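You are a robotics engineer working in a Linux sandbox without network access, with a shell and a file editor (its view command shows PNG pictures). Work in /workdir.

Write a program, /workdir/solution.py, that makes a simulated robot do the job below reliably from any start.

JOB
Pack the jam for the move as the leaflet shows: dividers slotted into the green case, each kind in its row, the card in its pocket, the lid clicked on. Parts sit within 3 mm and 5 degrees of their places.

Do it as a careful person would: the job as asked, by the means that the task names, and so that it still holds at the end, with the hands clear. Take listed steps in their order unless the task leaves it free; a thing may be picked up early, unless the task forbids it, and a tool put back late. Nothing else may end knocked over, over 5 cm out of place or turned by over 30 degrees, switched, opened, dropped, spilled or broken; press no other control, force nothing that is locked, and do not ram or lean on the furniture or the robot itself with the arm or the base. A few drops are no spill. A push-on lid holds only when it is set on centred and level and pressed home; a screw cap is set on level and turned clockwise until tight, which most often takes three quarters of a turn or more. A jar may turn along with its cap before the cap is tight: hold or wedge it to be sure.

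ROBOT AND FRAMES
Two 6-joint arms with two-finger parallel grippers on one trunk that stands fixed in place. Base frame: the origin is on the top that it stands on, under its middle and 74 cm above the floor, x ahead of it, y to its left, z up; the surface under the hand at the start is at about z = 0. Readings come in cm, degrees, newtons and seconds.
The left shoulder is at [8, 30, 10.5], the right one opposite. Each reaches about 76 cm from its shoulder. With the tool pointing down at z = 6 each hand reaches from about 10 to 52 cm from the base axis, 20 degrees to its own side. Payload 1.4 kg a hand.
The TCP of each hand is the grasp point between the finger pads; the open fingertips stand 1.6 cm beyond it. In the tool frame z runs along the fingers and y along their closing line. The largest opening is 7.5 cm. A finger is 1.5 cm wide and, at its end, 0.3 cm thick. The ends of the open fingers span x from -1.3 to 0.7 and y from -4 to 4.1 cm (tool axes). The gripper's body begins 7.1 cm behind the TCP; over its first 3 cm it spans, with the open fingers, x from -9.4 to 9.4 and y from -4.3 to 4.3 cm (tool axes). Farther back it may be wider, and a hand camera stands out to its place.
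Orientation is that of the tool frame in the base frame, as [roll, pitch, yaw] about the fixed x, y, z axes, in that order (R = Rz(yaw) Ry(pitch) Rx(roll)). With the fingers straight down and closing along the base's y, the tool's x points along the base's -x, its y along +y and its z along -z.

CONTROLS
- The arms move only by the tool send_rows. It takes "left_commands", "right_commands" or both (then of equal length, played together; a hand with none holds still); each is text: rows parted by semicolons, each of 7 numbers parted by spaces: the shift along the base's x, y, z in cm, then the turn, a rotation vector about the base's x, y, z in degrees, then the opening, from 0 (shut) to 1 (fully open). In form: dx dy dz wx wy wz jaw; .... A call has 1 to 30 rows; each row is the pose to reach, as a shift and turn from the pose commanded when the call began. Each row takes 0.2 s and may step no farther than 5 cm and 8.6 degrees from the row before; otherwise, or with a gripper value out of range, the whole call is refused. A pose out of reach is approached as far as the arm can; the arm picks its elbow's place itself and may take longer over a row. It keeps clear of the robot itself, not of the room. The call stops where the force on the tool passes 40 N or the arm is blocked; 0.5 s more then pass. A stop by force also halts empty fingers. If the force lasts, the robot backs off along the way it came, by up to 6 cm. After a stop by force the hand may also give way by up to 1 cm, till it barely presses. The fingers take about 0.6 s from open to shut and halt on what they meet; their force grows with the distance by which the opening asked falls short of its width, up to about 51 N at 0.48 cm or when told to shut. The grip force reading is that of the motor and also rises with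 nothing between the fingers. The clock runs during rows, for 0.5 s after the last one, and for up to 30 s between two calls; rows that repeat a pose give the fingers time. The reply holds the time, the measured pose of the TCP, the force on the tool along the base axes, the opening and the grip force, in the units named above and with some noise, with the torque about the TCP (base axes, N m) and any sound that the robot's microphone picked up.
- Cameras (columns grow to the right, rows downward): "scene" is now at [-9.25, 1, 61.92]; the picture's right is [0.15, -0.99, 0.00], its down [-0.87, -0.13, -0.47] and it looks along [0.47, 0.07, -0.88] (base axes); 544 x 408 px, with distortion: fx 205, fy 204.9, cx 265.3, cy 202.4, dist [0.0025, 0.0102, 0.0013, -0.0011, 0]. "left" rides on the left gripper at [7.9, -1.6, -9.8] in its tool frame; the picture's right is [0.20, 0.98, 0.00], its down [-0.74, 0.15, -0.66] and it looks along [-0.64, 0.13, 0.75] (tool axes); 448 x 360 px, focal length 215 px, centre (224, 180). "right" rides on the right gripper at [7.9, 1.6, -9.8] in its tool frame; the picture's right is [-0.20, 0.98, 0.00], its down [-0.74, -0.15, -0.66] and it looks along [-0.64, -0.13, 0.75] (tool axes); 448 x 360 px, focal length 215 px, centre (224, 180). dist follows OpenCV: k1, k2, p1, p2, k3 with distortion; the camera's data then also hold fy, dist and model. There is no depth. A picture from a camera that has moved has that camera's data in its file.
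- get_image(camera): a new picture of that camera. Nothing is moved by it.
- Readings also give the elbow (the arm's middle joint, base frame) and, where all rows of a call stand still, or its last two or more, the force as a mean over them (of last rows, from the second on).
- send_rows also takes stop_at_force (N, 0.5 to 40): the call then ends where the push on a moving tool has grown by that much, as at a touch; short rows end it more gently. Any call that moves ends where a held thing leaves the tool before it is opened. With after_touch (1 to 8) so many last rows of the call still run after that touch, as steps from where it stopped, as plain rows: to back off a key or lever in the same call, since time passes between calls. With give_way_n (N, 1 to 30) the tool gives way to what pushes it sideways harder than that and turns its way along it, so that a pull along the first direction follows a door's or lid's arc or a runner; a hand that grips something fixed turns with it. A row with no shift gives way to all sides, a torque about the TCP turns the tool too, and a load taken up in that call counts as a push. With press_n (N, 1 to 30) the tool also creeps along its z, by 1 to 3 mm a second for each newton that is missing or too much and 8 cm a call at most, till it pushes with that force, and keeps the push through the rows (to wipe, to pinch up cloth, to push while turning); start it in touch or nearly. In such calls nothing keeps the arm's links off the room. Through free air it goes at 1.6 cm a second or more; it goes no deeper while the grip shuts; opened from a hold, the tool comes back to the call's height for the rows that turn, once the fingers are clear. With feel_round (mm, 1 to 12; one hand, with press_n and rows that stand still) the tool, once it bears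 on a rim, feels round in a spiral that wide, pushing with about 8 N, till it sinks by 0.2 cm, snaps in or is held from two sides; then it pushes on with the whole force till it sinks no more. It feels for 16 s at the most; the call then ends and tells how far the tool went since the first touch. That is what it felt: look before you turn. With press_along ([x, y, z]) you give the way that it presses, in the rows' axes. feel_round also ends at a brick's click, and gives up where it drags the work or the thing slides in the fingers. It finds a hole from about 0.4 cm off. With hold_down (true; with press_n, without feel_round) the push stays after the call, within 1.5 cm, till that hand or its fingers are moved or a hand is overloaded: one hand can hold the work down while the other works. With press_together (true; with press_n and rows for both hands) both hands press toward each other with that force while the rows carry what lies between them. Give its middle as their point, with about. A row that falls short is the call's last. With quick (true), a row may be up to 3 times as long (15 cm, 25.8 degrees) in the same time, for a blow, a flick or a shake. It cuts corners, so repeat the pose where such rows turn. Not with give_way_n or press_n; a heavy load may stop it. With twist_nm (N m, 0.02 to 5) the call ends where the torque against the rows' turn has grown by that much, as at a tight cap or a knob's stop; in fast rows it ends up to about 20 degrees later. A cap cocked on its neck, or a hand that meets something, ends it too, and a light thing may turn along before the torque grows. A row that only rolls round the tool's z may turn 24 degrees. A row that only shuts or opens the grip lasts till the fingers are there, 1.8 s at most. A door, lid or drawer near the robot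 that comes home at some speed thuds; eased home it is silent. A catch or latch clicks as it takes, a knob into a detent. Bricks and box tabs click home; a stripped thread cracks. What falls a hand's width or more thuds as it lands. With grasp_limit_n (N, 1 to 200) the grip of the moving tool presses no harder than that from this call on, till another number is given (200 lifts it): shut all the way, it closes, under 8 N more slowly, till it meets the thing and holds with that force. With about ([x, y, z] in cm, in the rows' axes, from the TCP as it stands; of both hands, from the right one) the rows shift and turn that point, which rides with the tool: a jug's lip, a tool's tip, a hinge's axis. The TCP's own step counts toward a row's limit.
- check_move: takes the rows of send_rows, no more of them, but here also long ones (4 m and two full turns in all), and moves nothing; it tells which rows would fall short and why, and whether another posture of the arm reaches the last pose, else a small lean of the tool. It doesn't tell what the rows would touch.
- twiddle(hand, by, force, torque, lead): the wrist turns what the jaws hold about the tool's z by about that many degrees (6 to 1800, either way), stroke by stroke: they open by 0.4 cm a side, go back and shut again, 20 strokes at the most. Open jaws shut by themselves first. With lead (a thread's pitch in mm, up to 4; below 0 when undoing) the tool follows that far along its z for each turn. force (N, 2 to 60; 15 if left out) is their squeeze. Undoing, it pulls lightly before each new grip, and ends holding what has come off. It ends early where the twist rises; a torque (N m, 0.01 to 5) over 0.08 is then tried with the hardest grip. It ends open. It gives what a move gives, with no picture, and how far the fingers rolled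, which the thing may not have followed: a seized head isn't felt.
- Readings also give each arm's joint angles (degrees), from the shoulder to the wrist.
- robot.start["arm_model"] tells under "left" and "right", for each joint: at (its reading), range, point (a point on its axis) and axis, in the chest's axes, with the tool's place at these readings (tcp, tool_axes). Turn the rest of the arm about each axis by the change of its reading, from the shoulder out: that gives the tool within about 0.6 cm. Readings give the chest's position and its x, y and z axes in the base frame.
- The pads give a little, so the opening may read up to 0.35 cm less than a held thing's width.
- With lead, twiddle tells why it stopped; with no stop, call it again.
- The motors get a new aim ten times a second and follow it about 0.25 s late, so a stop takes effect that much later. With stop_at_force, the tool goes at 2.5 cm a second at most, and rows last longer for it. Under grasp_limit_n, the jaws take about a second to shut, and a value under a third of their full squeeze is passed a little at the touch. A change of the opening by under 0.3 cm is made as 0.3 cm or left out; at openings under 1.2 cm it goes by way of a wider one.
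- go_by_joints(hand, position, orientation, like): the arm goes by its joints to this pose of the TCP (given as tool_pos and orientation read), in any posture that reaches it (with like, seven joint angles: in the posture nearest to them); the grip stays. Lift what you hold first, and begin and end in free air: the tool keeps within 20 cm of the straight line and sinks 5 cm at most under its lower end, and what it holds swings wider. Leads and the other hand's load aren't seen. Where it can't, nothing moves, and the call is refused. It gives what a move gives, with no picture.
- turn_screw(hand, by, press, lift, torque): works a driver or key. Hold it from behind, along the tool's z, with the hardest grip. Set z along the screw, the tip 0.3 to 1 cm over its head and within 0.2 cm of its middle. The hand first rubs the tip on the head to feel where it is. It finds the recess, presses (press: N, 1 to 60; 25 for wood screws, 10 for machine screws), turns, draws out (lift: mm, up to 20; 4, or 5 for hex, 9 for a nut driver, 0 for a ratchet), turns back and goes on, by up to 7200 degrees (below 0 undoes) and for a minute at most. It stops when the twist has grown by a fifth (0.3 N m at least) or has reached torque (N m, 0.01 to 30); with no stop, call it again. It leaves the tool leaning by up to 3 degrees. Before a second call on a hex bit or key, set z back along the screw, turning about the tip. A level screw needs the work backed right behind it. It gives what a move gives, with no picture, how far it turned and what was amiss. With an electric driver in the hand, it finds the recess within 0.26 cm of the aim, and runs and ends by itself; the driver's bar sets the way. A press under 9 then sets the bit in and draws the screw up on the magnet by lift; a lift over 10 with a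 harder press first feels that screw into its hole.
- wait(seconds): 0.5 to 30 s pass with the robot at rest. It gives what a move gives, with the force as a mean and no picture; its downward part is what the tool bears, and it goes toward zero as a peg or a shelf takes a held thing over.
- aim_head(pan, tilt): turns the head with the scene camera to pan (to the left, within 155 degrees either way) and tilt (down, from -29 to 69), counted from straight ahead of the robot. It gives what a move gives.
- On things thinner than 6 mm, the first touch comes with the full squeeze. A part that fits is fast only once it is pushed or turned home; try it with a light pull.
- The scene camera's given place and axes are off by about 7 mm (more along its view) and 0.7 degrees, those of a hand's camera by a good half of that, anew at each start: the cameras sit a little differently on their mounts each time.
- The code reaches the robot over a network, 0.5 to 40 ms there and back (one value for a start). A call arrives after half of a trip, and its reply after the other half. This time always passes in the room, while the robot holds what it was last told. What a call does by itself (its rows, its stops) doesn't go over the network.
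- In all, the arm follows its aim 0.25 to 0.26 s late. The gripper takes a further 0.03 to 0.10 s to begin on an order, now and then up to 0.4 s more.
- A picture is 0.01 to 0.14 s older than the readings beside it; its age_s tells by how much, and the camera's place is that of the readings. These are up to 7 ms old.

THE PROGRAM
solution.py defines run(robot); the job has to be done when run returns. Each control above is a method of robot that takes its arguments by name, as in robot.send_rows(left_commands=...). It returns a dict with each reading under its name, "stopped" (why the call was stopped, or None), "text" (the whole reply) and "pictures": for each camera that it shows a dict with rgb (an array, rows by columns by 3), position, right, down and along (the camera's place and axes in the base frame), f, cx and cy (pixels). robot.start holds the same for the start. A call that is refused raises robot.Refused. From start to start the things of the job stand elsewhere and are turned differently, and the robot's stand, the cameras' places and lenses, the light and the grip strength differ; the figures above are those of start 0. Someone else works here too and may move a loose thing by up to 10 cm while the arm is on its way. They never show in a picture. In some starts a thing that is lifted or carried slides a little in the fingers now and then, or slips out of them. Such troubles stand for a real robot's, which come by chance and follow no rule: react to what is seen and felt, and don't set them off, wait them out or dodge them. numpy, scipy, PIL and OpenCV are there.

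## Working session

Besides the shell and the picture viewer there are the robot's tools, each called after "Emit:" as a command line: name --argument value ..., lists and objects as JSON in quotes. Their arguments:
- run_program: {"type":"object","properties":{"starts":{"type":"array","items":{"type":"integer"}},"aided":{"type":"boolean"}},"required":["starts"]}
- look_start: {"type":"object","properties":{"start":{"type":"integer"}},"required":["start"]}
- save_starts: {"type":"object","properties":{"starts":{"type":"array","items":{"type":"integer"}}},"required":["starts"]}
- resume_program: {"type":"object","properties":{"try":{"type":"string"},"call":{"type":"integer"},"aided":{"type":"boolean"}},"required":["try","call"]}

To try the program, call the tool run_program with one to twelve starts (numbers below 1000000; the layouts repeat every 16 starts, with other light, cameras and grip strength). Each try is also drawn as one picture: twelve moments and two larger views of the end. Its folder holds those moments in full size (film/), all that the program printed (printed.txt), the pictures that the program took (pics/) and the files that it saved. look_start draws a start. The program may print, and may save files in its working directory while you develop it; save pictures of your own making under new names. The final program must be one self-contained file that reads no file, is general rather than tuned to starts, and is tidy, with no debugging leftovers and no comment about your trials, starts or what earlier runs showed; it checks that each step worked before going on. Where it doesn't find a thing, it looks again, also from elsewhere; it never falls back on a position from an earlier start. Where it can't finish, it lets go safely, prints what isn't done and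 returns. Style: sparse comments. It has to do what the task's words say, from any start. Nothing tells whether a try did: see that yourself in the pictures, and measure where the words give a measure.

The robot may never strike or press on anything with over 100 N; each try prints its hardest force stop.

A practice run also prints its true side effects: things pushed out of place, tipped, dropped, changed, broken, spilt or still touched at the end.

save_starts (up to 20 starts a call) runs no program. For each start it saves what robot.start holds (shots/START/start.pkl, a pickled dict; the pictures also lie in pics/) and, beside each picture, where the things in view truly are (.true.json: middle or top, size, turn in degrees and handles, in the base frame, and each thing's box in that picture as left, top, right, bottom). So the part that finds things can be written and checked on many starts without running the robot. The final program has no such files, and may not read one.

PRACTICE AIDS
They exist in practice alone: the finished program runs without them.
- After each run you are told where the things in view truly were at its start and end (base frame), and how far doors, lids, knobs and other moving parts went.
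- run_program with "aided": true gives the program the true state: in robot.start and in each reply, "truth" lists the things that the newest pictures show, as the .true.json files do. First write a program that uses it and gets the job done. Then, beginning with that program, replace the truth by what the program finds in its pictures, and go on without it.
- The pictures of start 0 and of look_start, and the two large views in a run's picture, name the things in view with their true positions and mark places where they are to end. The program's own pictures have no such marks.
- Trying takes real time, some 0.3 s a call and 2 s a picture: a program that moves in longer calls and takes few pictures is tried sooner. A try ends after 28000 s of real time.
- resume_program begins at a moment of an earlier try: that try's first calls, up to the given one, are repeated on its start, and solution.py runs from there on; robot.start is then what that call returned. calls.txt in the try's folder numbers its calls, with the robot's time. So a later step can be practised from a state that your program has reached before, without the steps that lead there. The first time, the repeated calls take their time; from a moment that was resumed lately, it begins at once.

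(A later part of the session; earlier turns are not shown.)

```bash
cd /workdir && cat src/job.py
```

```text
# ---------------------------------------------------------------- handling

class Grips:
    """Ways to hold a thing: poses of the pads in its frame, and the turns that leave the thing alike.

    The fingers close along its y, or from edge to edge in the directions `across`: then gently, and the
    last `sink` of the way may be barred by what it lies on.
    """

    def __init__(self, name, points, width, opening, leans, best=None, across=None):
        sides = [np.eye(3)] if across is None else spin(1, across) @ spin(0, 90)
        ways = list(itertools.product(sides, points, leans))
        pads = np.array([pose(side @ spin(1, -lean) @ DOWN, point) for side, point, lean in ways])
        if best is None:
            cost = 4 - np.tanh(apply(inv(pads), [UP * BULK[name][0][2] / 2])[:, 0, 0] / 2)
        else:
            cost = ((np.array(leans) - best) / 20) ** 2
        body = apply(pads, Arm.BODY[:, :3] - PAD)
        free = (distance(body, np.eye(4), BULK[name][0]) - Arm.BODY[:, 3]).min(1) > 0.5
        self.pads, self.tool, self.cost = pads[free], pads[free] @ pose(p=-PAD), cost[free]
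        self.width, self.opening, self.usual = width, opening, best is not None
        self.squeeze, self.sink = (200, 0.0) if across is None else (8, 0.75)
        self.turns = flat(0, 0, np.arange(0, 360, 15 if name in KINDS else 180))

    def at(self, T, tool=None):
        """Tool poses, by turn and grip, for the thing at poses T."""
        return T[..., None, None, :, :] @ self.turns[:, None] @ (self.tool if tool is None else tool)


def all_grips(name):
    """The usual grips from above come first; the others are for a thing that lies askew."""
    leans, round_about, aslant = range(-15, 36, 5), range(0, 360, 20), range(-30, 46, 15)
    if name == 'lid':
        return [Grips(name, [(0, 0, 4.5)], 1.6, 4.0, leans, 0)]
    if name == 'card':
        return [Grips(name, [(2, 0, 6)], 0.3, 2.0, leans, -8),
                Grips(name, patch((-2, 2), (1.2, 5.6)), 0.3, 2.0, round_about),
                Grips(name, [(0, 0, 2.4)], 6.4, 7.5, aslant, across=(90, -90))]
    if name in KINDS:
        return [Grips(name, [(0, 0, 6.3)], 4.5, 6.2, range(-15, 56, 5), 5),
                Grips(name, [(0, 0, 6.3)], 4.5, 5.2, range(-30, 31, 10)),
                Grips(name, [(0, 0, 3.0)], 4.9, 6.6, range(40, 321, 10))]
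    return [Grips(name, [(-1.3, 0, 3.3)], 0.3, 2.0, leans, -5),
            Grips(name, patch((-7.3, -5.5, 5.5, 7.3), (1.1, 3.3)), 0.3, 2.0, round_about),
            Grips(name, patch((-5.5, 5.5), [2.2]), 4.4, 6.2, aslant, across=(0, 180))]


GRIPS = {name: all_grips(name) for name in WEIGHTS}


def usual(thing):
    return GRIPS[thing.name][0]


def release(width):
    """An opening that just lets go of a width."""
    return max(width + 0.7, 1.4)


class Site:
    """A place for a thing: it goes in from the height `clear` and meets its seat's mouth at `entry`."""

    def __init__(self, carrier, local, entry=0.0, clear=JAR_TOP, lead=0.0):
        self.carrier, self.local, self.entry, self.clear = carrier, local, entry, clear
        self.seat = local[2, 3] if carrier else 0.0
        self.lead, self.thing, self.tries = np.array([0, lead]), None, 0

    @property
    def T(self):
        return self.carrier.T @ self.local if self.carrier else self.local


class Packer(World):
    VIEWS = [(0, 14, 0, 0), (-3, 13, 5, 60), (-2, 12, 0, 100), (-6, 16, 25, 0),
             (4, 13, -15, 0), (-3, 13, 5, -60), (-2, 12, 0, -100)]
    VIEWS_OF_STRAYS = [(0, 16, 0, 100), (-2, 16, 5, 50), (2, 16, 0, 0), (-2, 16, 5, -50), (0, 16, 0, -100)]

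    # Getting to know the arms

    def view(self, arm, spot, back, height, lean, turn):
        """Joint angles from which the hand's camera sees a spot, as near to the wish as they can be."""
        away = spot - arm.chain.base[:2]
        bearing = np.degrees(np.arctan2(away[1], away[0]))
        for pull in range(0, 30, 3):
            T = flat(*spot, bearing) @ flat(-pull, 0, turn * max(1 - pull / 25, 0.2))
            q, more = arm.solve_leaning(T @ pose(spin(1, -lean) @ DOWN, (-back, 0, height)), np.zeros(3), 5)
            if more < 25 and arm.clearance(q) > 3.5:
                return q
        raise Trouble('the %s hand cannot get a view' % arm.name)

    def calibrate(self, arm):
        """Learns the arm's errors from views of the case."""
        seen = 0
        for wish in self.VIEWS:
            arm.travel(self.view(arm, self.case.xy, *wish))
            pic = arm.look()
            fit, accept = self.measure(pic, self.case, (12, 6, 3, 2, 2))
            if fit.share < 0.5 or not seen:
                self.belief.loosen(self.case.slot, np.multiply((1, 1, 3), seen > 0))
                start = self.search(pic, self.case, self.case.T, 6, 0.5, range(-12, 13, 3))[1]
                fit, accept = self.measure(pic, self.case, (20, 12, 6, 3, 2, 2), start)
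            if fit.share > 0.5 and fit.count > 35:
                accept()
                self.turn_to_pocket(self.pocket_evidence(pic))
                seen += 1
        arm.park()
        return seen > 3

    # Planning

    def rate(self, arm, tool, upright, clear, width, ignore, way=(0.0,)):
        """Cost of tool poses that are reached from distances `way` back, rise `upright`, then to `clear`."""
        q = arm.solve(tool[..., None, :, :] @ shift(z=-np.array(way)))
        cost = np.maximum(arm.strain(q).max(-1), arm.strain(arm.solve(shift(z=upright) @ tool)))
        ok = np.isfinite(cost)
        if ok.any():
            lean = arm.solve_leaning(shift(z=clear) @ tool[ok], PAD, 3)[1]
            with self.supposing({a: a.parking() for a in self.arms if a is not arm}):
                room = arm.clearance(q[ok], width, ignore).min(-1)
            cost[ok] += (lean / 15) ** 2 + np.where(room > 0, 0.3 / (np.abs(room) + 0.1), np.inf)
        return cost

    @contextlib.contextmanager
    def supposing(self, postures):
        before = {arm: arm.q for arm in postures}
        for arm in postures:
            arm.q = postures[arm]
        yield
        for arm in before:
            arm.q = before[arm]

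    def rate_usual(self, arm, thing, tool, carrier, upright, clear, width):
        cost = self.rate(arm, tool, upright, clear, width, [thing] + [self.case] * (carrier is self.case))
        return np.where((tilt(tool) > 142) | (carrier is None), cost, np.inf)

    def opening(self, thing):
        return release(usual(thing).width) if thing.carrier is self.case else usual(thing).opening

    def rate_pick(self, arm, thing, T=None):
        """By turn and grip, for the thing where it is, or at poses T on the table."""
        T, carrier = (thing.T, thing.carrier) if T is None else (T, None)
        upright = {self.rack: 1.8, self.case: RIM}.get(carrier, 0.6)
        return self.rate_usual(arm, thing, usual(thing).at(T), carrier, upright, 6, self.opening(thing))

    def rate_put(self, arm, thing, site, held=False):
        """By grip, at the best turn; for the grip that the thing is held by, by turn."""
        tool = usual(thing).at(site.T, inv(thing.local) if held else None)
        return self.rate_usual(arm, thing, tool, site.carrier, site.entry + 0.6 - site.seat,
                               site.clear + 1 - site.seat, release(usual(thing).width)).min(-1 if held else -2)

    def plan(self, things, sites):
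        """The cheapest (cost, arm, thing, site, turn, grip) that takes a thing straight to a site."""
        plans = []
        for arm in self.arms:
            puts = [self.rate_put(arm, things[0], site) for site in sites]
            for thing in things:
                picks = self.rate_pick(arm, thing) + usual(thing).cost
                for site, put in zip(sites, puts):
                    cost = picks + put
                    plans.append((cost.min(), arm, thing, site) + least(cost))
        return min(plans, key=lambda plan: plan[0])

    def stopovers(self, thing, sites):
        """Free poses on the table, what it costs each arm's grips to be there, and the cost from there on."""
        x, y = np.meshgrid(np.arange(12, 42, 3), np.arange(-36, 37, 3))
        poses = np.concatenate([flat(x.ravel(), y.ravel(), yaw)
                                for yaw in ([0] if thing in self.jars else range(0, 180, 30))])
        poses = poses[self.room(apply(poses, np.vstack([thing.skin, thing.middle])) * [1, 1, 0] + UP * 2.1,
                                [thing]).min(-1) > 2]
        if not len(poses):
            raise Trouble('there is no room to set down the %s' % thing.name)
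        there = {arm: self.rate_pick(arm, thing, poses).min(1) + usual(thing).cost for arm in self.arms}
        onward = [(there[arm] + self.rate_put(arm, thing, site)).min(1) for arm in self.arms for site in sites]
        return poses, there, np.min(onward, 0) if sites else np.zeros(len(poses))

    def relay(self, things, sites):
        """The cheapest plan that takes a thing to a stopover."""
        plans = []
        for thing in things:
            poses, there, onward = self.stopovers(thing, sites)
            for arm in self.arms:
                cost = self.rate_pick(arm, thing) + there[arm][:, None] + onward[:, None, None]
                spot, turn, grip = least(cost)
                plans.append((cost.min(), arm, thing, Site(None, poses[spot]), turn, grip))
        return min(plans, key=lambda plan: plan[0])

    def stopover_for_load(self, arm, sites):
        poses, _, onward = self.stopovers(arm.held, sites)
        cost = self.rate_put(arm, arm.held, Site(None, poses), True).min(1) + onward
        return Site(None, poses[cost.argmin()]) if np.isfinite(cost.min()) else None

    def plan_rescue(self, thing):
        """The cheapest (arm, grips, turn, grip) for a thing that lies askew."""
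        plans, upright = [], RIM if distance(thing.T[:3, 3], self.case.T, self.case.bulk[0]) < 0 else 1.8
        for arm, grips in itertools.product(self.arms, GRIPS[thing.name]):
            way = grips.sink + np.array([0, 0.7, 1.4, 2.5, 4, 7])
            cost = self.rate(arm, grips.at(thing.T), upright, 7, grips.opening, [thing, self.case], way) + grips.cost
            plans.append((cost.min(), arm, grips) + least(cost))
        plan = min(plans, key=lambda plan: plan[0])
        if np.isinf(plan[0]):
            raise Trouble('no hand can get at the %s' % thing.name)
        return plan[1:]

    def plan_handover(self, giver, taker, sites):
        """The giver's joint angles, and the taker's (grips, turn, grip), that bring the load on best."""
        thing, way = giver.held, shift(z=-np.array([0, 3.5, 7]))
        spots = list(itertools.product((25, 32), (-7, 0, 7), (19, 25)))
        turns = Rotation.from_quat(np.random.default_rng(0).normal(size=(2500, 4))).as_matrix()
        T = pose(turns[:, None], spots).reshape(-1, 4, 4) @ pose(p=-thing.middle)
        offers = giver.solve(T[:, None] @ inv(thing.local) @ way)
        effort = giver.strain(offers).max(1) + 8 / np.maximum(giver.chain.margin(offers).min(1), 1)
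        best = np.argsort(effort)[:600]
        (given, radii), plans = giver.hand(giver.width + 1.5), []
        for grips in GRIPS[thing.name]:
            tools, (hand, more) = grips.at(thing.local), taker.hand(grips.opening + 1)
            apart = np.min([(norm(apply(tools @ back, hand)[..., None, :] - given) - more[:, None] - radii)
                            .min((-1, -2)) for back in way], 0)
            onward = 10 * (not grips.usual) + grips.cost + np.where(apart > 1.3, 3 / np.abs(apart), np.inf)
            if grips.usual and thing in self.plates:
                onward += np.min([self.rate_put(taker, thing, site) for site in sites], 0)
            q = taker.solve(grips.at(T[best]))
            cost = effort[best, None, None] + onward + taker.strain(q) + 20 / np.maximum(taker.chain.margin(q), 1)
            plans += [(cost.flat[i], grips) + np.unravel_index(i, cost.shape) for i in np.argsort(cost, None)[:150]]
        for cost, grips, i, turn, grip in sorted(plans, key=lambda plan: plan[0]):
            offer, q = offers[best[i], 0], taker.solve(grips.at(T[best[i]])[turn, grip] @ way)
            with self.supposing({giver: offer, taker: taker.parking()}):
                free = (giver.clearance(offer, None, [thing], giver.load()) > 2.5
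                        and taker.clearance(q, grips.opening + 1, [thing]).min() > 0)
            if free and np.isfinite(cost) and taker.chain.margin(q).min() > 5:
                return offer, grips, turn, grip
        raise Trouble('the %s cannot be handed over' % thing.name)

    # Looking

    def sight(self, pic, thing, span=0.0):
        """Corrects the place of a thing on the table, and the arm's errors, from a hand's picture."""
        start = self.search(pic, thing, thing.T, span, 0.3, range(-6, 7, 3))[1] if span else None
        fit, accept = self.measure(pic, thing, start=start)
        good = fit.share > (0.35 if self.veiled else 0.45) and fit.count > 15
        if good:
            accept()
        return fit.share * good

    def shifted(self, pic, thing, share):
        """Whether a thing fits better some way off: a long one that is shifted along itself half fits anywhere."""
        spot = self.search(pic, thing, thing.T, 10.2, 0.6, range(-15, 16, 5))[1]
        spot = self.search(pic, thing, spot, 0.9, 0.3, range(-4, 5, 2))[1]
        step = gap(np.eye(4), inv(thing.T) @ spot)
        fit = self.refit(pic, thing, np.zeros(3), (0.3, 0.3, 0.1, 0.3, 0.3, 1.5), guess=step)[0]
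        return norm((step + fit.x)[:2]) > 0.7 and fit.share > share + 0.05

    def follow_up(self, arm, thing, span=0.0):
        """Looks at a thing that may have been shifted a little; returns the picture."""
        pic = clear = arm.look()
        if self.veiled:
            clear = pic.unveiled(apply(inv(pic.T) @ self.lid.T, self.lid.skin))
        self.belief.loosen(thing.slot, (0.03, 0.03, 0.1))
        share = self.sight(clear, thing, span)
        if not share:
            self.belief.loosen(thing.slot, (1, 1, 3))
            share = self.sight(clear, thing, 2.4)
        if not share or share < 0.75 and thing not in self.jars and self.shifted(clear, thing, share):
            raise Lost(thing)
        pic.T = clear.T
        return pic

    def check_load(self, arm, pic, first=False):
        """Makes sure of the thing in the hand, and notices where it has slid in the fingers."""
        thing, point = arm.held, apply(inv(arm.held.local), PAD)
        near, local = self.refit(pic, thing, point, (0.15, 0.03, 0.1, 0.15, 0.4, 0.15))
        if near.share < (0.85 if thing in self.plates[:4] and first else 0.65):
            guesses = list(itertools.product((-0.6, 0, 0.6), (0, -0.6), range(-21, 22, 7)))
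            guesses += [(x, z, 0) for x in np.arange(-3, 3.1, 0.6) for z in (-0.4, 0.4) if thing in self.plates]
            fits = [self.refit(pic, thing, point, (0.3, 0.03, 0.3, 0.15, 2.5, 0.15), guess=np.array([x, 0, z, 0, a, 0]))
                    for x, z, a in guesses]
            wide, slid = max(fits, key=lambda fit: fit[0].share - 0.002 * tilt(inv(thing.local) @ fit[1]))
< truncated lines 279-348 >
... a height."""
        pivot, low = (arm.held.local[:3, 3], arm.held.bottom) if arm.held else (PAD, apply(arm.T, PAD)[2])
        if low < height:
            arm.line(shift(z=height - low) @ arm.T, pivot)

    def approach(self, arm, thing, turn, grip):
        grips, base = usual(thing), thing.carrier or thing
        self.make_way(arm)
        arm.open_to(self.opening(thing))
        tool = thing.T @ grips.turns[turn] @ grips.tool[grip]
        self.hover(arm, shift(z=max(4.0, 10.3 - tool[2, 3])) @ tool, PAD)
        pic = self.follow_up(arm, base, 2.4)
        for jar in self.jars:
            if jar is not thing and jar.known and not jar.carrier and norm(jar.xy - thing.xy) < 13:
                self.sight(pic, jar, 1.2)

    def take(self, arm, thing, turn, grip):
        grips, base = usual(thing), thing.carrier or thing

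        def tool(z=0.0):
            return shift(z=z) @ thing.T @ grips.turns[turn] @ grips.tool[grip]

        arm.line(tool(2.3), PAD)
        self.follow_up(arm, base)
        arm.settle(tool(2.3), PAD, 0.25, 2)
        arm.line(tool(), PAD, 1.0)
        self.follow_up(arm, base)
        if arm.settle(tool(), PAD, 0.15, 2) > 0.6:
            raise Trouble('the fingers do not get down to the %s' % thing.name)
        bottom = thing.bottom
        self.grasp(arm, thing, thing.T @ grips.turns[turn], grips)
        thing.ready = True
        if base is self.case:
            arm.line(shift(z=RIM + 0.5 - bottom) @ arm.T, thing.local[:3, 3], 1.0)
        self.rise(arm, 8.0)
        self.check_load(arm, arm.look(), True)

    def grasp(self, arm, thing, T, grips, grip=0):
        """Shuts the fingers on a thing at pose T; the pads centre it and square it up."""
        pads, opening = inv(arm.T) @ T @ grips.pads[grip], arm.width
        arm.open_to(0, grips.squeeze)
        if abs(arm.width - grips.width) > 0.6 or arm.width < 0.08:
            arm.open_to(opening)
            raise Trouble('the fingers miss the %s' % thing.name) if thing.carrier in self.arms else Lost(thing)
        pitch = np.degrees(np.arctan2(pads[0, 2], pads[2, 2]))
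        thing.ride(arm, pose(spin(1, pitch), pads[:3, 3] * [1, 0, 1]) @ inv(grips.pads[grip]))
        arm.held, arm.held_width, arm.lift = thing, arm.width, WEIGHTS[thing.name]

    def seize(self, arm, thing, grips, turn, grip):
        """Closes in on a thing that lies askew or in the other hand, along the fingers."""
        def tool(back):
            return thing.T @ grips.turns[turn] @ grips.tool[grip] @ shift(z=-back)

        arm.open_to(grips.opening + (thing.carrier in self.arms))
        self.hover(arm, tool(7), PAD)
        try:
            for spread, back in ((1.0, 5), (0.5, 3.5), (0.3, 1.3), (0.15, 1.3)):
                thing.local = self.pinpoint(arm.look(), thing, spread)
                off = arm.settle(tool(back), PAD, 0.2, 1)
            if off > 0.8:
                raise Trouble('the fingers do not get to the %s' % thing.name)
            arm.line(tool(0), PAD, 0.5)
            self.grasp(arm, thing, thing.T @ grips.turns[turn], grips, grip)
        except Trouble:
            arm.line(arm.T @ shift(z=-5), PAD, 1.0)
            raise
        thing.ready = grips.usual and thing in self.plates

    def rescue(self, thing):
        arm, grips, turn, grip = self.plan_rescue(thing)
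        self.make_way(arm)
        self.seize(arm, thing, grips, turn, grip)
        arm.line(shift(z=1.8) @ arm.T, PAD, 0.5)
        self.rise(arm, 8.0)
        if grips.usual:
            self.check_load(arm, arm.look(), True)

    def hand_over(self, giver, sites):
        taker, thing = next(arm for arm in self.arms if arm is not giver), giver.held
        offer, grips, turn, grip = self.plan_handover(giver, taker, sites)
        taker.park()
        giver.travel(offer)
        self.seize(taker, thing, grips, turn, grip)
        giver.held, giver.lift = None, 0.0
        giver.open_to(giver.width + 1.5)
        giver.line(giver.T @ shift(z=-7), PAD, 1.0)
        giver.park()
        if grips.usual:
            self.check_load(taker, taker.look(), True)

    def put(self, arm, site):
        thing = arm.held
        cost = self.rate_put(arm, thing, site, True)
        if np.isinf(cost.min()):
            raise Trouble('the %s cannot be set down as it is held' % thing.name)
        turn = usual(thing).turns[cost.argmin()]

        def at(z, aside=site.lead):
            """The tool's pose and pivot that hold the thing's foot at height z over the site."""
            T = shift(z=z - site.seat) @ site.T @ shift(*aside) @ turn @ inv(thing.local)
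            return T, thing.local[:3, 3]

        self.make_way(arm)
        self.hover(arm, *at(max(site.clear + 1, 8)))
        if site.carrier:
            self.insert(arm, site, at)
        if thing is self.lid and site.carrier:
            self.press_lid(arm)
        else:
            self.set_down(arm, site, at)
        self.let_go(arm, site)
        for _ in range(3 if thing in self.jars and site.carrier else 0):
            off, share = self.misfit(arm, thing, site)
            if share < 0.4 or norm(off[:2]) < 0.15:
                break
            self.grasp(arm, thing, site.T @ twist(off) @ turn, usual(thing))
            self.set_down(arm, site, at)
            self.let_go(arm, site)
        self.rise(arm, max(10.0, apply(arm.T, PAD)[2] + 3))
        if site.carrier:
            self.check_seat(arm, thing, site)

    def insert(self, arm, site, at):
        """Lines the load up over its seat and feels it in, a little aside where it catches."""
        thing = arm.held

        def look():
            self.check_load(arm, self.follow_up(arm, self.case))

        look()
        arm.settle(*at(site.clear + 0.8), 0.4, 2)
        for aside in site.lead + [(0, 0), (0, 0), (0, -0.15), (0.15, 0), (-0.15, 0), (0, 0.2), (0.3, 0), (-0.3, 0)]:
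            arm.line(*at(site.entry + 0.6, aside), 1.0)
            for _ in range(2):
                look()
                arm.settle(*at(site.entry + 0.6, aside), 0.06 if thing in self.plates else 0.1)
            z = max(site.entry - 1.2, site.seat + 0.2)
            arm.line(*at(z, aside), 0.5)
            if thing.T[2, 3] > (z + site.entry) / 2:
                continue
            if thing is not self.lid:
                arm.line(*at(site.seat + 0.4), 1.0)
            if thing.T[2, 3] < site.seat + 1.1:
                return look()
        raise Trouble('the %s does not go in' % thing.name)

    def set_down(self, arm, site, at):
        """Lowers the load onto its seat; a jar is set down again until it stands in the middle."""
        thing, aside = arm.held, np.zeros(2)
        centred = thing in self.jars and site.carrier
        for _ in range(4):
            arm.lift = WEIGHTS[thing.name]
            arm.line(*at(site.seat + 0.4, aside), 1.0)
            within = 0.08 if centred else 0.3
            if thing.bottom > site.seat + 1.3 or arm.settle(*at(site.seat + 0.3, aside), within, 2) > 1:
                raise Trouble('something is in the way of the %s' % thing.name)
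            arm.lift = 0.0
            arm.line(*at(site.seat - 0.2, aside), 0.5)
            off, share = self.misfit(arm, thing, site) if centred else (None, 0)
            if share < 0.4 or norm(off[:2]) < 0.11:
                return
            aside = np.clip(aside - 0.7 * off[:2], -0.5, 0.5)

    def let_go(self, arm, site):
        thing, arm.held, arm.lift = arm.held, None, 0.0
        arm.open_to(release(usual(thing).width))
        if site.carrier:
            thing.ride(site.carrier, site.local)
        else:
            thing.stand(site.T, (0.3, 0.3, 1))

    def check_seat(self, arm, thing, site):
        """Counts a site as filled once its thing is seen there; a jar off the middle is set again."""
        off, share = self.misfit(arm, thing, site)
        for wish in self.VIEWS[:3]:
            if share < 0.4:
                arm.travel(self.view(arm, self.case.xy, *wish))
                off, share = self.misfit(arm, thing, site)
        if share < 0.4:
            raise Lost(thing, 'is not seen in its place')
        thing.ride(site.carrier, site.local @ twist(off))
        site.tries += 1
        if thing not in self.jars or norm(off[:3]) < 0.2 or site.tries > 2:
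            site.thing = thing

    def press_lid(self, arm):
        """Presses harder and harder until the lid snaps on, then tries it with a light pull."""
        self.heard, force = '', 0.0
        arm.lift, arm.bias = 0.0, np.zeros(6)
        rest = np.tile(arm.solve(shift(z=LID_SEAT + 0.1 - self.lid.T[2, 3]) @ arm.T), (5, 1))
        while force < 36 and 'snap' not in self.heard:
            if arm.send(rest, -np.linspace(force, force + 4, 5)):
                force = 0.0
                break
            force += 4
        arm.send(rest, np.linspace(-force, 0, 5))
        height = self.lid.T[2, 3]
        arm.send(rest, np.linspace(2, 5, 5))
        held = self.lid.T[2, 3] - height < 0.45
        arm.send(rest)
        if not held:
            raise Trouble('the lid does not click on')

    # The job

    def pass_on(self, arm, sites):
        """Puts the load in a site; if its grip is unfit for that, on the table or into the other hand."""
        thing = arm.held
        costs = [self.rate_put(arm, thing, site, True).min() for site in sites]
        if thing.ready and np.isfinite(min(costs)):
            return self.put(arm, sites[np.argmin(costs)])
        stopover = thing not in self.plates and self.stopover_for_load(arm, sites)
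        return self.put(arm, stopover) if stopover else self.hand_over(arm, sites)

    def bring(self, things, sites):
        """Takes one of the things one step toward one of the sites."""
        for thing in things:
            if thing.carrier in self.arms:
                return self.pass_on(thing.carrier, sites)
        for thing in things:
            if thing.carrier is Table:
                return self.rescue(thing)
        plan = self.plan(things, sites)
        if plan[0] > 9 and not things[0].carrier:
            self.look_around()
            plan = min(self.plan(things, sites), self.relay(things, sites), key=lambda p: p[0])
        if np.isinf(plan[0]):
            raise Trouble('no arm can bring the %s' % things[0].name)
        _, arm, thing, site, turn, grip = plan
        self.approach(arm, thing, turn, grip)
        self.take(arm, thing, turn, grip)
        self.put(arm, site)

    def steps(self):
        case, plates = self.case, self.plates
        places = [flat(0, CELL / 2), flat(0, -CELL / 2), flat(CELL / 2, 0, 90), flat(-CELL / 2, 0, 90)]
        for plate, place in zip(plates, places):
            yield [plate], [Site(case, place @ shift(z=FLOOR), RIM, RIM)]
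        yield plates[4:], [Site(case, flat(0, POCKET, 0, FLOOR), 3.1, RIM, -0.12)]
        for name, row in zip(KINDS, (CELL, 0, -CELL)):
            yield ([jar for jar in self.jars if jar.name == name],
                   [Site(case, flat(x, row, 0, FLOOR), RIM, FLOOR + JAR_TOP) for x in (-CELL, 0, CELL)])
        yield [self.lid], [Site(case, flat(0, 0, 0, LID_SEAT), RIM + 0.3, FLOOR + JAR_TOP)]

    def prepare(self):
        for arm in self.arms:
            arm.calibrate_camera()
        before = self.scene_pictures()
        self.find_leaflet(before)
        self.find_case(before)
        for arm in self.arms:
            arm.park()
        for arm in self.arms:
            if not (self.case.known and self.calibrate(arm)):
                self.find_case(self.scene_pictures())
                if not (self.case.known and self.calibrate(arm)):
                    raise Trouble('the case is not found')
        pictures = self.scene_pictures()
        self.head = self.calibrate_head(pictures)
        for pic in before + pictures:
            pic.T = pic.T @ self.head
        self.find_leaflet(pictures)
        self.survey(before + pictures)

    def look_around(self):
        """Finds everything anew; what the parked arms hide is sought with the arms elsewhere."""
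        pictures, loose = [], [self.lid] + self.plates + self.jars
        carriers = {self.case} | {plate.carrier for plate in self.plates} & {self.rack}
        for bearing in (100, 45, 0):
            for arm in self.arms:
                with contextlib.suppress(Trouble):
                    self.rise(arm, 9.0 if arm.held else 12.5)
                arm.park(bearing)
            pictures += self.scene_pictures()
            self.survey(pictures)
            if all(thing.known for thing in carriers) and all(thing.known or thing.seen for thing in loose):
                break
        for thing in loose:
            if thing.seen and not thing.known:
                self.locate(thing, pictures[:3])

    def fill(self, things, sites):
        trouble, troubles = None, 0
        for _ in range(10 + 6 * len(sites)):
            try:
                if trouble:
                    self.recover(trouble)
                loose = [t for t in things if t in self.present() and all(site.thing is not t for site in sites)]
                if not loose or not self.case.known:
                    raise Trouble('the %s is not found' % (self.case if loose else things[0]).name)
                self.bring([t for t in loose if t.carrier is self.case] or loose, [s for s in sites if not s.thing])
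                trouble = None
            except Trouble as error:
                trouble, troubles = error, troubles + 1
                if troubles > 3 + len(sites):
                    break
            if all(site.thing for site in sites):
                return
        raise trouble or Trouble('the %s does not stay in its place' % things[0].name)

    def recover(self, trouble):
        for thing in self.things:
            if thing.carrier is Table or isinstance(trouble, Lost) and thing is trouble.thing:
                thing.lose()
        self.look_around()

    def finish(self):
        """Sets down whatever a hand still holds, and clears the hands."""
        for arm in self.arms:
            with contextlib.suppress(Trouble, self.robot.Refused):
                stopover = arm.held and self.stopover_for_load(arm, [])
                if stopover:
                    self.put(arm, stopover)
            with contextlib.suppress(Trouble, self.robot.Refused):
                if arm.held:
                    arm.line(shift(z=-arm.held.bottom) @ arm.T, PAD, 0.5)
                    arm.drop()
                    arm.open_to(release(arm.width))
                self.rise(arm, 10.0)
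                arm.park()


def run(robot):
    packer = Packer(robot)
    steps = list(packer.steps())
    try:
        packer.prepare()
        while steps:
            packer.fill(*steps[0])
            steps.pop(0)
    except (Trouble, robot.Refused) as trouble:
        print('Stopped: %s. Not in place: %s.' % (trouble, ', '.join(things[0].name for things, _ in steps)))
    packer.finish()
```

```bash
cd /workdir && sed -n 275,352p src/job.py
```

```text
            guesses += [(x, z, 0) for x in np.arange(-3, 3.1, 0.6) for z in (-0.4, 0.4) if thing in self.plates]
            fits = [self.refit(pic, thing, point, (0.3, 0.03, 0.3, 0.15, 2.5, 0.15), guess=np.array([x, 0, z, 0, a, 0]))
                    for x, z, a in guesses]
            wide, slid = max(fits, key=lambda fit: fit[0].share - 0.002 * tilt(inv(thing.local) @ fit[1]))
            if wide.share > max(0.7, near.share + 0.13):
                thing.local = slid
                return
        if near.share > 0.6 and norm(near.x[:3]) > 0.15 or near.share > 0.3 and first:
            thing.local = local

    def pinpoint(self, pic, thing, spread):
        """The pose on its carrier that a thing has in a picture, if it is seen well, else the one it had."""
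        guesses = np.vstack([np.zeros(6), np.eye(3, 6), -np.eye(3, 6)]) * spread
        reaches = (16, 8, 4, 2, 2) if spread > 0.6 else (8, 4, 2, 2)
        fit, local = max((self.refit(pic, thing, thing.middle, np.repeat([0.6, 3], 3) * spread, reaches, guess)
                          for guess in guesses), key=lambda fit: fit[0].share)
        return local if fit.share > 0.4 and fit.count > 12 else thing.local

    def locate(self, thing, scene):
        """Looks for a lost thing from several sides: where it was last, then where its colour shows."""
        key = thing.shapes[0].key
        for spot in [thing.xy, *self.seeds(self.without_known(scene), key, 3, 3)]:
            for _ in range(2):
                views = self.look_over(spot)
                stray = Stray(self, thing, spot, views + scene[-3:])
                score, T = stray.search()
                last, spot = spot, apply(T, thing.middle)[:2]
                if score < stray.ENOUGH or norm(spot - last) < 9:
                    break
            if score > stray.ENOUGH:
                thing.ride(Table, T)
                poses = np.array([self.pinpoint(pic, thing, 0.7) for pic in views] + [T])
                step = np.median(gap(np.eye(4), inv(T) @ poses), 0)
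                T = T @ twist(step) @ stray.right_way_up(zip(views, poses))
                thing.ride(Table, T)
                if thing not in self.plates and tilt(T) < 7 and T[2, 3] < 0.6 < self.room(T[:3, 3] + UP, [thing]):
                    thing.stand(T, (0.5, 0.5, 3))
                return

    def look_over(self, spot):
        arm, views = min(self.arms, key=lambda arm: abs(norm(spot - arm.chain.base[:2]) - 28)), []
        for other in self.arms:
            other.park()
        for wish in self.VIEWS_OF_STRAYS:
            with contextlib.suppress(Trouble):
                arm.travel(self.view(arm, spot, *wish))
                views.append(arm.look())
        return views

    def misfit(self, arm, thing, site):
        """How a thing that stands in its seat is off, and how well it is seen there."""
        pic = self.follow_up(arm, self.case)
        carrier, local = thing.carrier, thing.local
        thing.ride(self.case, site.local)
        sigma = (0.3, 0.3, 0.001, 0.1, 0.1, 0.1) if thing in self.jars else (0.1, 0.1, 0.2, 1.5, 1, 0.5)
        fit = self.refit(pic, thing, np.zeros(3), sigma, (12, 6, 3, 2, 2))[0]
        thing.ride(carrier, local)
        return fit.x, fit.share

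    # Taking and setting down

    def make_way(self, arm):
        for other in self.arms:
            if other is not arm:
                other.park()

    def hover(self, arm, T, pivot):
        q, lean = arm.solve_leaning(T, pivot, 3)
        if np.isinf(lean):
            raise Trouble('the %s arm cannot reach' % arm.name)
        arm.travel(q)

    def rise(self, arm, height):
        """Straight up until the pads, or the load's foot, are at a height."""
        pivot, low = (arm.held.local[:3, 3], arm.held.bottom) if arm.held else (PAD, apply(arm.T, PAD)[2])
        if low < height:
            arm.line(shift(z=height - low) @ arm.T, pivot)
```

```bash
cd /workdir && cat src/strays.py src/world.py src/things.py
```

```text
# ---------------------------------------------------------------- things that lie in any pose

def circles(*rings):
    return np.vstack([spin(2, np.arange(0, 360, 45))[:, :, 0] * radius + UP * z for radius, z in rings])


def rectangle(a, b, z=0.0):
    along, side = np.linspace(-0.85, 0.85, 6), np.ones(6)
    return np.c_[np.r_[along, along, side, -side] * a, np.r_[side, -side, along, along] * b, np.full(24, z)]


def plate_probes(name):
    a, _, height, _ = BULK[name][0]
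    inside, outside = (apply(pose(spin(0, 90), UP * height / 2), rectangle(a + more, height / 2 + more))
                       for more in (-0.45, 0.55))
    return [(SHAPES[name][0].key, inside, outside)]


def patch(xs, zs):
    return np.array([(x, 0, z) for x in xs for z in zs])


class Stray:
    """Finds the whole pose of a lost thing in pictures from several sides."""
    STEP, SPAN, HEIGHT, ENOUGH = 0.3, 18, 15, 0.25

    # Colours, with points that have them and points just outside; None is any colour foreign to table and case.
    PROBES = {**{name: plate_probes(name) for name in ('white divider', 'blue divider', 'card')},
              'lid': [(green, np.vstack([rectangle(3.0, 0.4, z) for z in (3.8, 5.2)]),
                       np.vstack([rectangle(4.3, 1.7, z) for z in (3.8, 5.2)])),
                      (pale, rectangle(9, 9, LID_TOP), rectangle(10.6, 10.6, LID_TOP / 2))],
              **{name: [(key, circles((1.5, 6.6), (2.0, 6.1)), circles((3.1, 6.4), (1.5, 7.8))),
                        (None, circles((1.8, 0.7), (1.8, 2.5), (1.8, 4.5)),
                         circles((3.4, 1), (3.4, 3), (3.4, 5), (1.5, -1)))] for name, key in KINDS.items()}}

    # What tells top from bottom: slots, print, cap. A colour, its points, and the turns that look alike.
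    TELLTALES = {'white divider': (lambda c: -pale(c), patch((-2.95, 2.95), np.linspace(2.6, 4.1, 6)), 180),
                 'blue divider': (lambda c: -blue(c), patch((-2.95, 2.95), np.linspace(0.3, 1.8, 6)), 180),
                 'card': (ink, patch(np.linspace(-2.2, 2.2, 15), np.linspace(5.2, 5.9, 4)), 90),
                 **dict.fromkeys(KINDS, (bright, circles((1.2, 6.5), (1.8, 6.2)), 180))}

    def __init__(self, world, thing, spot, pictures):
        self.world, self.thing, self.probes = world, thing, self.PROBES[thing.name]
        axes = [np.arange(c - self.SPAN, c + self.SPAN, self.STEP) for c in spot]
        self.grid = np.stack(np.meshgrid(*axes, np.arange(-0.45, self.HEIGHT, self.STEP), indexing='ij'), -1)
        self.votes = sum(self.vote(pic, spot) for pic in pictures)
        self.solid = world.room(self.grid[::2, ::2, ::2], [world.case]) < -0.1
        self.least = 0.4 * len(pictures)

    def vote(self, pic, spot):
        """Each probe's colour at the grid's points, and whether the picture tells anything there."""
        world, uv = self.world, np.stack(np.meshgrid(*[np.arange(0, n, 2) for n in pic.size]), -1)
        rays, foot = pic.rays(uv).reshape(-1, 3), pic.on_plane(uv, 0.0)
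        depths = [(shape.key, shape.depth(inv(pic.T) @ t.T, rays).reshape(uv.shape[:2]))
                  for t in world.present() if norm(t.xy - spot) < 40 for shape in t.shapes if not shape.clear]
        clutter = world.behind_leaflet(pic, foot - [1.5, 0, 0]) | (norm(foot[..., :2] - spot) > 30)
        front = np.min([np.where(clutter, 0, 1e3)] + [depth for _, depth in depths], 0)
        table = np.median(hue(pic.sample(uv))[(front == 1e3) & pic.shows(uv)], 0) if (front == 1e3).any() else 0
        points, votes = apply(inv(pic.T), self.grid), []
        pixels = pic.project(points)
        for key, _, _ in self.probes:
            if key:
                image, alike = key(pic.rgb), [key]
            else:
                image = ramp(norm(hue(pic.rgb) - table), 0.2, 0.45) * (1 - green(pic.rgb)) * (1 - blue(pic.rgb))
                alike = [pale, *KINDS.values()]
            free = np.min([front] + [np.where(depth < 1e3, 0, 1e3) for k, depth in depths if k in alike], 0)
            free = cv2.erode(free.astype(np.float32), np.ones((3, 3)))
            seen = pic.shows(pixels) & (points[..., 2] < pic.sample(pixels / 2, free) + 1.0) & (points[..., 2] > 3)
            votes.append(np.stack([pic.sample(pixels, image.astype(np.float32)) * seen, seen], -1))
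        return np.array(votes, np.float32)

    def cells(self, T, points):
        index = np.rint((apply(T, points) - self.grid[0, 0, 0]) / self.STEP).astype(int)
        return np.moveaxis(np.clip(index, 0, np.array(self.grid.shape[:3]) - 1), -1, 0)

    def score(self, T):
        score = -0.01 * apply(T, [self.thing.middle])[:, 0, 2]
        for votes, (_, inside, outside) in zip(self.votes, self.probes):
            for points, sign in ((inside, 1), (outside, -1)):
                colour, seen = votes[tuple(self.cells(T, points))].mean(1).T
                unseen = np.maximum(self.least - seen, 0)
                score += sign * (colour + 0.3 * unseen) / (seen + unseen) / len(self.probes)
            score -= self.solid[tuple(self.cells(T, inside) // 2)].mean(1)
        return score

    def search(self):
        """Climbs from many guesses to the best pose; returns its score too."""
        random, (colour, seen) = np.random.default_rng(0), self.votes[0].reshape(-1, 2).T
        weights = (colour / np.maximum(seen, self.least)).astype(float) ** 4 + 1e-9
        marks, count = self.probes[0][1], 30000
        R = Rotation.from_quat(random.normal(size=(count, 4))).as_matrix()
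        level = spin(2, random.uniform(0, 360, count)) @ spin(0, 90 * random.integers(2, size=count))
        R = np.where((tilt(R) < (45 if self.thing is self.world.lid else 180))[:, None, None], R, level)
        R[::3] = level[::3]
        T = (pose(R, self.grid.reshape(-1, 3)[random.choice(len(weights), count, p=weights / weights.sum())])
             @ pose(p=-marks[random.integers(len(marks), size=count)]))
        T, middle = T[:, None], pose(p=self.thing.middle)
        for keep, spread in zip(np.geomspace(400, 4, 40).astype(int), np.geomspace(1.2, 0.08, 40)):
            scores = self.score(T.reshape(-1, 4, 4)).reshape(T.shape[:2])
            best = np.argsort(-scores.max(1))[:keep]
            T = T[best, scores[best].argmax(1)]
            steps = random.normal(size=(max(16, 1500 // keep), 6)) * spread
            steps *= random.random(steps.shape) < 0.5
            steps[0] = 0
            turns = Rotation.from_rotvec(steps[:, 3:] / np.maximum(marks[:, 0].max(), 4)).as_matrix()
            T = T[:, None] @ middle @ pose(turns, steps[:, :3]) @ inv(middle)
        return scores.max(), T[0, 0]

    def right_way_up(self, views):
        """The turn of the thing about its middle that agrees with views (picture, pose)."""
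        if self.thing.name not in self.TELLTALES:
            return np.eye(4)
        key, points, step = self.TELLTALES[self.thing.name]
        turns = pose(spin(1, np.arange(0, 360, step)), self.thing.middle) @ pose(p=-self.thing.middle)
        points = (points + patch(np.linspace(-0.45, 0.45, 7), [0])[:, None]).reshape(-1, 3)
        evidence = np.zeros(len(turns))
        for pic, T in views:
            uv = pic.pixels(apply(T @ turns, points)).reshape(len(turns), 7, -1, 2)
            seen = pic.shows(uv).all((0, 1))
            evidence += (key(pic.sample(uv)) * seen).sum(2).max(1)
        return turns[evidence.argmax()]


# ---------------------------------------------------------------- finding things

class World:
    # What a thing is sought by: a colour, its height, the size of its patch, the turn it repeats at, a pass mark.
    MARKS = {'case': (green, 3, 9, 90, 0.3), 'rack': (blue, 4, 6, 360, 0.3), 'lid': (green, 4.5, 3, 180, 0.45),
             **{name: (key, 4, 3, 360, 0.45) for name, key in KINDS.items()}}

    def __init__(self, robot):
        self.robot, self.belief, self.heard = robot, Belief(), ''
        self.arms = [Arm(self, name) for name in ('left', 'right')]
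        self.case, self.rack, self.lid = (Thing(self.belief, name) for name in ('case', 'rack', 'lid'))
        self.plates = [Thing(self.belief, name) for name in ['white divider'] * 2 + ['blue divider'] * 2 + ['card']]
        for i, plate in enumerate(self.plates):
            plate.ride(self.rack, shift(0, 6 - 3 * i, RACK_FLOOR))
        self.jars = [Thing(self.belief, name) for name in KINDS for _ in range(3)]
        self.things = [self.case, self.rack, self.lid] + self.plates + self.jars
        self.leaflet, self.head, self.pocket = (46.0, 0.0, 70.0), np.eye(4), np.zeros(4)

    def note(self, reply):
        self.heard += str(reply.get('heard') or '')
        for arm in self.arms:
            arm.read(reply)

    def picture(self, camera):
        return Picture(self.robot.get_image(camera=camera)['pictures'][camera])

    @property
    def veiled(self):
        """Whether the case is seen through the lid."""
        return self.lid.carrier in (self.case, *self.arms)

    def present(self):
        return [t for t in self.things if t.known and (t.carrier not in self.things or t.carrier.known)]

    def room(self, points, ignore=(), arm=None):
        """Distance of points from the table, the fixtures, the things and the other arm."""
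        x, y, half = self.leaflet
        blocks = [(np.eye(4), (0, 0, 10, 5.5)), (shift(-1), (0, 0, 70, 4)),
                  (shift(x, y) @ pose(spin(1, 25)) @ shift(15), (15, half, 36, 0))]
        blocks += [(pose(p=a.chain.base), block) for a in self.arms for block in ((0, 0, 10, 5), (3.6, 10, 6.5, 0))]
        blocks += [(t.T, block) for t in self.present() if t not in ignore for block in t.bulk]
        if self.case.known:
            walls = self.case.T @ flat(0, 0, np.arange(0, 360, 90)) @ shift(y=9.1)
            blocks += [(T, (9.5, 0.45, RIM, 0)) for T in walls] + [(self.case.T, (9, 9, FLOOR, 0))]
        room = points[..., 2]
        for T, block in blocks:
            room = np.minimum(room, distance(points, T, block))
        for other in self.arms:
            if arm and other is not arm:
                hand, radii, links, thickness = other.spheres(other.q, other.width)
                centres = np.vstack([hand[radii > 1.5], links])
                sizes = np.r_[radii[radii > 1.5], [thickness] * len(links)]
                room = np.minimum(room, (norm(points[..., None, :] - centres) - sizes - 1).min(-1))
        return room

    def outlines(self, pic, thing, T, close=False):
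        """Edges of a thing at pose T in the camera, less those that other things cover or blur."""
        own = [t for t in self.things if t is thing or t.carrier is thing]
        others = [t for t in self.present() if t not in own and norm(t.xy - thing.xy) < 30]
        near = [(t, shape, T @ inv(thing.T) @ t.T if t in own else inv(pic.T) @ t.T)
                for t in own + others for shape in t.shapes]
        groups, shown = [], own[1:] if thing is self.rack else [thing]
        if self.veiled or not pic.arm:
            shown += [t for t in own[1:] if t in self.jars]
        elif thing is self.case:
            shown += [t for t in own[1:] if t in self.plates[:4]]
        for _, shape, Ts in [n for n in near if n[0] in shown]:
            for key, points, n in shape.outline(pic, Ts, close):
                P = apply(Ts, points)
                uv, free = pic.project(P), np.ones(len(P), bool)
                rays = pic.rays(np.vstack([uv - 2.5 * n, uv + 2.5 * n]))
                for _, other, To in near:
                    if other is not shape or To is not Ts:
                        depth = other.depth(To, rays).reshape(2, -1).min(0)
                        free &= other.clear | (depth > (1e9 if other.key is key else P[:, 2] - 0.05))
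                groups.append((key, apply(inv(T), P[free]), n[free]))
        return groups

    def measure(self, pic, thing, reaches=(8, 4, 2, 2), start=None):
        """Fits a thing on the table in a hand's picture; returns the fit and a way to accept it."""
        arm, belief = pic.arm, self.belief
        x = belief.x[arm.slot]
        camera = arm.T @ arm.mount
        G = np.zeros((9, len(belief.x)))
        G[:6, arm.slot] = gap(camera, arm.chain.fk(arm.true_q(x + np.eye(len(x)) * 1e-3)) @ arm.mount).T * 1e3
        G[6:, thing.slot] = np.eye(3)
        prior = G @ belief.P @ G.T + np.diag([0.03] * 3 + [0.2, 0.2, 0.08] + [0.01] * 3) ** 2
        at = belief.x[thing.slot]

        def place(y):
            return inv(moved(camera, y[:6])) @ flat(*(at + y[6:]))

        def accept():
            belief.update(G, prior, fit)
            pic.T = arm.T @ arm.mount

        first = None if start is None else np.r_[np.zeros(6), start[:2, 3] - at[:2], wrap(heading(start) - at[2])]
        fit = Fit(pic, lambda y, close: self.outlines(pic, thing, place(y), close), place, prior, reaches, first)
        return fit, accept

    def refit(self, pic, thing, pivot, sigma, reaches=(8, 4, 2, 2), guess=np.zeros(6)):
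        """Fits a thing on its carrier, free to shift and to turn about `pivot` in its own axes."""
        start = inv(pic.T) @ thing.T

        def change(y):
            return pose(p=pivot) @ twist(guess + y) @ pose(p=-pivot)

        fit = Fit(pic, lambda y, close: self.outlines(pic, thing, start @ change(y), close),
                  lambda y: start @ change(y), np.diag(np.square(sigma)), reaches)
        return fit, inv(thing.carrier.T if thing.carrier else np.eye(4)) @ thing.T @ change(fit.x)

    def search(self, pic, thing, around, span, step, turns, least=12):
        """The spot near `around` where the thing's colour best stops at its outline, and a score."""
        offsets = np.arange(-span, span + 1e-6, step)
        grid = np.stack(np.meshgrid(offsets, offsets, [0]), -1).reshape(-1, 1, 3)
        if thing in self.jars:
            return self.match(pic, thing, around, grid)
        margin = int(np.ceil(0.6 * step * pic.f[0] / norm(around[:3, 3] + 4 * UP - pic.T[:3, 3])))
        disc = cv2.getStructuringElement(cv2.MORPH_ELLIPSE, (2 * margin + 1,) * 2)
        best, images = (-1.0, around), {}
        for turn in turns:
            T = around @ flat(0, 0, turn)
            total, count = np.zeros(len(grid)), np.zeros(len(grid))
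            for key, points, n in self.outlines(pic, thing, inv(pic.T) @ T):
                if key in (bright, hue, jam) or not len(points):
                    continue
                if key not in images:
                    image = cv2.GaussianBlur(key(pic.rgb).astype(np.float32), (0, 0), 0.3 * margin)
                    images[key] = cv2.dilate(image, disc), image
                P = apply(T, points)
                edge = pic.pixels(P + grid)
                outside = pic.pixels(pic.on_plane(pic.pixels(P) + (margin + 1.5) * n, P[:, 2]) + grid)
                seen = pic.shows(edge) & pic.shows(outside)
                total += ((pic.sample(edge, images[key][0]) - pic.sample(outside, images[key][1])) * seen).sum(1)
                count += seen.sum(1)
            score = total / np.maximum(count, max(0.8 * count[len(grid) // 2], least))
            if score.max() > best[0]:
                best = score.max(), pose(p=grid[score.argmax(), 0]) @ T
        return best

    def match(self, pic, jar, around, grid):
        """As search, by areas: the cap has its colour, and the body stands out from the table."""
        window = np.stack(np.meshgrid(*[np.linspace(-5.2, 5.2, 27)] * 2, [0]), -1).reshape(-1, 3)
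        middle = apply(around, jar.middle)
        window = window @ Rotation.align_vectors([middle - pic.T[:3, 3]], [UP])[0].as_matrix().T
        uv = pic.pixels(middle + 2 * window)
        if pic.shows(uv).sum() < 30:
            return 0.0, around
        table = np.median(hue(pic.sample(uv[pic.shows(uv), None])), 0)
        image = np.dstack([jar.shapes[0].key(pic.rgb), ramp(norm(hue(pic.rgb) - table), 0.2, 0.45)]).astype(np.float32)
        depths = jar.shapes[0].depths(inv(pic.T) @ around, pic.rays(pic.pixels(middle + window)))
        cap, whole = depths[:, 1] < depths[:, 0], np.isfinite(depths.min(1))
        about = cv2.dilate(whole.reshape(27, 27).astype(np.uint8), np.ones((5, 5))).ravel() > whole
        parts = np.stack([cap, whole & ~cap, about], 1) * 1.0
        uv = pic.pixels(middle + window + grid)
        seen = pic.shows(uv)
        count = np.maximum(seen @ parts, 0.6 * parts.sum(0) + 1)
        colour, odd = (np.moveaxis(pic.sample(uv, image), -1, 0) * seen) @ parts / count
        score = np.minimum(colour[:, 0], 0.5 * (colour @ [1, -0.3, -1] + odd @ [0, 1, -0.7]))
        return score.max(), pose(p=grid[score.argmax(), 0]) @ around


# ---------------------------------------------------------------- the things of the job

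FLOOR, RIM, CELL, POCKET = 0.4, 5.2, 5.9, -10.27
JAR_TOP, LID_TOP, HANDLE_TOP, LID_SEAT = 6.8, 3.24, 5.6, 4.35
RACK_FLOOR, RACK_TOP = 0.8, 2.2


def frame(inner, outer, z0, z1):
    return [(-outer, outer, inner, outer, z0, z1), (-outer, outer, -outer, -inner, z0, z1),
            (inner, outer, -outer, outer, z0, z1), (-outer, -inner, -outer, outer, z0, z1)]


def plate(length, height, key):
    return Boxes([(-length / 2, length / 2, -0.15, 0.15, 0, height)], key, 0.35, close=hue,
                 crease=lambda p: (p[:, 2] == height) & (np.abs(p[:, 1]) > 0.1))


KINDS = {'cherry jar': red, 'peach jar': yellow, 'fig jar': purple}
SHAPES = {'case': [Boxes(frame(8.7, 8.95, 0, RIM) + frame(8.95, 9.6, 4.05, 4.33) + frame(8.95, 9.19, 4.33, 4.85)
                         + [(-8.95, 8.95, -8.95, 8.95, 0, FLOOR), (-3.6, 3.6, -10.72, -8.95, 0, 2.9)], green,
                         usable=lambda p: p[:, 2] > 0.5,
                         crease=lambda p: (np.abs(p[:, :2]).max(1) < 8.71) & (p[:, 2] > 5))],
          'rack': [Boxes([(-5, 5, -7.5, 7.5, 0, RACK_TOP)], None)],
          'white divider': [plate(17.2, 4.4, pale)], 'blue divider': [plate(17.2, 4.4, blue)],
          'card': [plate(6.4, 6.8, red)],
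          'lid': [Boxes([(-3.52, 3.52, -0.8, 0.8, LID_TOP, HANDLE_TOP)], green, 0.3, close=hue, rounding=0.42),
                  Boxes([(-9.57, 9.57, -9.57, 9.57, 0, LID_TOP)], pale, usable=lambda p: p[:, 2] == LID_TOP,
                        clear=True)],
          **{name: [Round([(2.45, 0, 5.6), (2.25, 5.6, JAR_TOP)], key)] for name, key in KINDS.items()}}

# The room a thing takes: blocks of half length, half width, height and rounding of the plan.
BULK = {'case': [(9.6, 9.6, 4.85, 0), (8.95, 8.95, RIM, 0), (3.6, 10.7, 3, 0)],
        'rack': [(5, 7.5, RACK_TOP, 0)],
        'white divider': [(8.6, 0.15, 4.4, 0)], 'blue divider': [(8.6, 0.15, 4.4, 0)],
        'card': [(3.2, 0.15, 6.8, 0)],
        'lid': [(9.6, 9.6, LID_TOP, 0), (3.5, 0.8, HANDLE_TOP, 0)],
        **dict.fromkeys(KINDS, [(0, 0, 5.7, 2.45), (0, 0, JAR_TOP, 2.25)])}
WEIGHTS = {'lid': 1.8, 'card': 0.1, 'white divider': 0.2, 'blue divider': 0.2, **dict.fromkeys(KINDS, 1.25)}


def skin(block):
    """Points round the foot and the top of a block."""
    a, b, height, radius = block
    if radius:
        plan = spin(2, np.arange(0, 360, 30))[:, :, 0] * radius
    else:
        xs, ys = (np.linspace(-h, h, int(h / 1.2) + 2) for h in (a, b))
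        plan = np.array([(x, y, 0) for x in xs for y in ys if x in xs[[0, -1]] or y in ys[[0, -1]]])
    return np.vstack([plan, plan + UP * height])


def distance(points, T, block):
    a, b, height, radius = block
    p = (points - T[:3, 3]) @ T[:3, :3]
    x, y, z = np.abs(p[..., 0]) - a, np.abs(p[..., 1]) - b, np.abs(p[..., 2] - height / 2) - height / 2
    plan = np.hypot(np.maximum(x, 0), np.maximum(y, 0)) + np.minimum(np.maximum(x, y), 0) - radius
    return np.hypot(np.maximum(plan, 0), np.maximum(z, 0)) + np.minimum(np.maximum(plan, z), 0)


class Belief:
    """One Gaussian over the arms' errors and the places of the things on the table."""

    def __init__(self):
        self.x, self.P = np.zeros(0), np.zeros((0, 0))

    def add(self, mean, sigma):
        slot = len(self.x) + np.arange(len(mean))
        self.x, self.P = np.r_[self.x, mean], np.pad(self.P, (0, len(mean)))
        self.loosen(slot, sigma)
        return slot

    def loosen(self, slot, sigma):
        self.P[slot, slot] += np.square(sigma)

    def fade(self, slot, keep, sigma):
        self.x[slot] *= keep
        self.P[slot] *= keep
        self.P[:, slot] *= keep
        self.loosen(slot, np.multiply(sigma, np.sqrt(1 - keep ** 2)))

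    def update(self, G, prior, fit):
        gain = self.P @ G.T @ np.linalg.inv(prior)
        self.x = self.x + gain @ fit.x
        self.P = self.P - gain @ (prior - fit.cov) @ gain.T
        self.P = (self.P + self.P.T) / 2


class Table:
    name, T = 'table', np.eye(4)


class Thing:
    """Stands on the table, or rides at `local` on a carrier: the rack, the case, a hand, or the Table if askew."""

    def __init__(self, belief, name):
        self.belief, self.name, self.shapes, self.bulk = belief, name, SHAPES[name], BULK[name]
        self.skin, self.middle = skin(self.bulk[0]), UP * self.bulk[-1][2] / 2
        self.slot = belief.add(np.zeros(3), np.ones(3))
        self.carrier, self.local = None, None
        self.known = self.seen = self.ready = False

    @property
    def T(self):
        return self.carrier.T @ self.local if self.carrier else flat(*self.belief.x[self.slot])

    @property
    def xy(self):
        return apply(self.T, self.middle)[:2]

    @property
    def bottom(self):
        return apply(self.T, self.skin)[:, 2].min()

    def stand(self, spot, sigma):
        self.belief.fade(self.slot, 0.0, sigma)
        self.belief.x[self.slot] = spot[0, 3], spot[1, 3], heading(spot)
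        self.carrier, self.known = None, True

    def ride(self, carrier, local):
        self.carrier, self.local, self.known = carrier, local, True

    def lose(self):
        self.stand(flat(*self.xy, heading(self.T)), (3, 3, 20))
        self.known, self.seen = False, True
```

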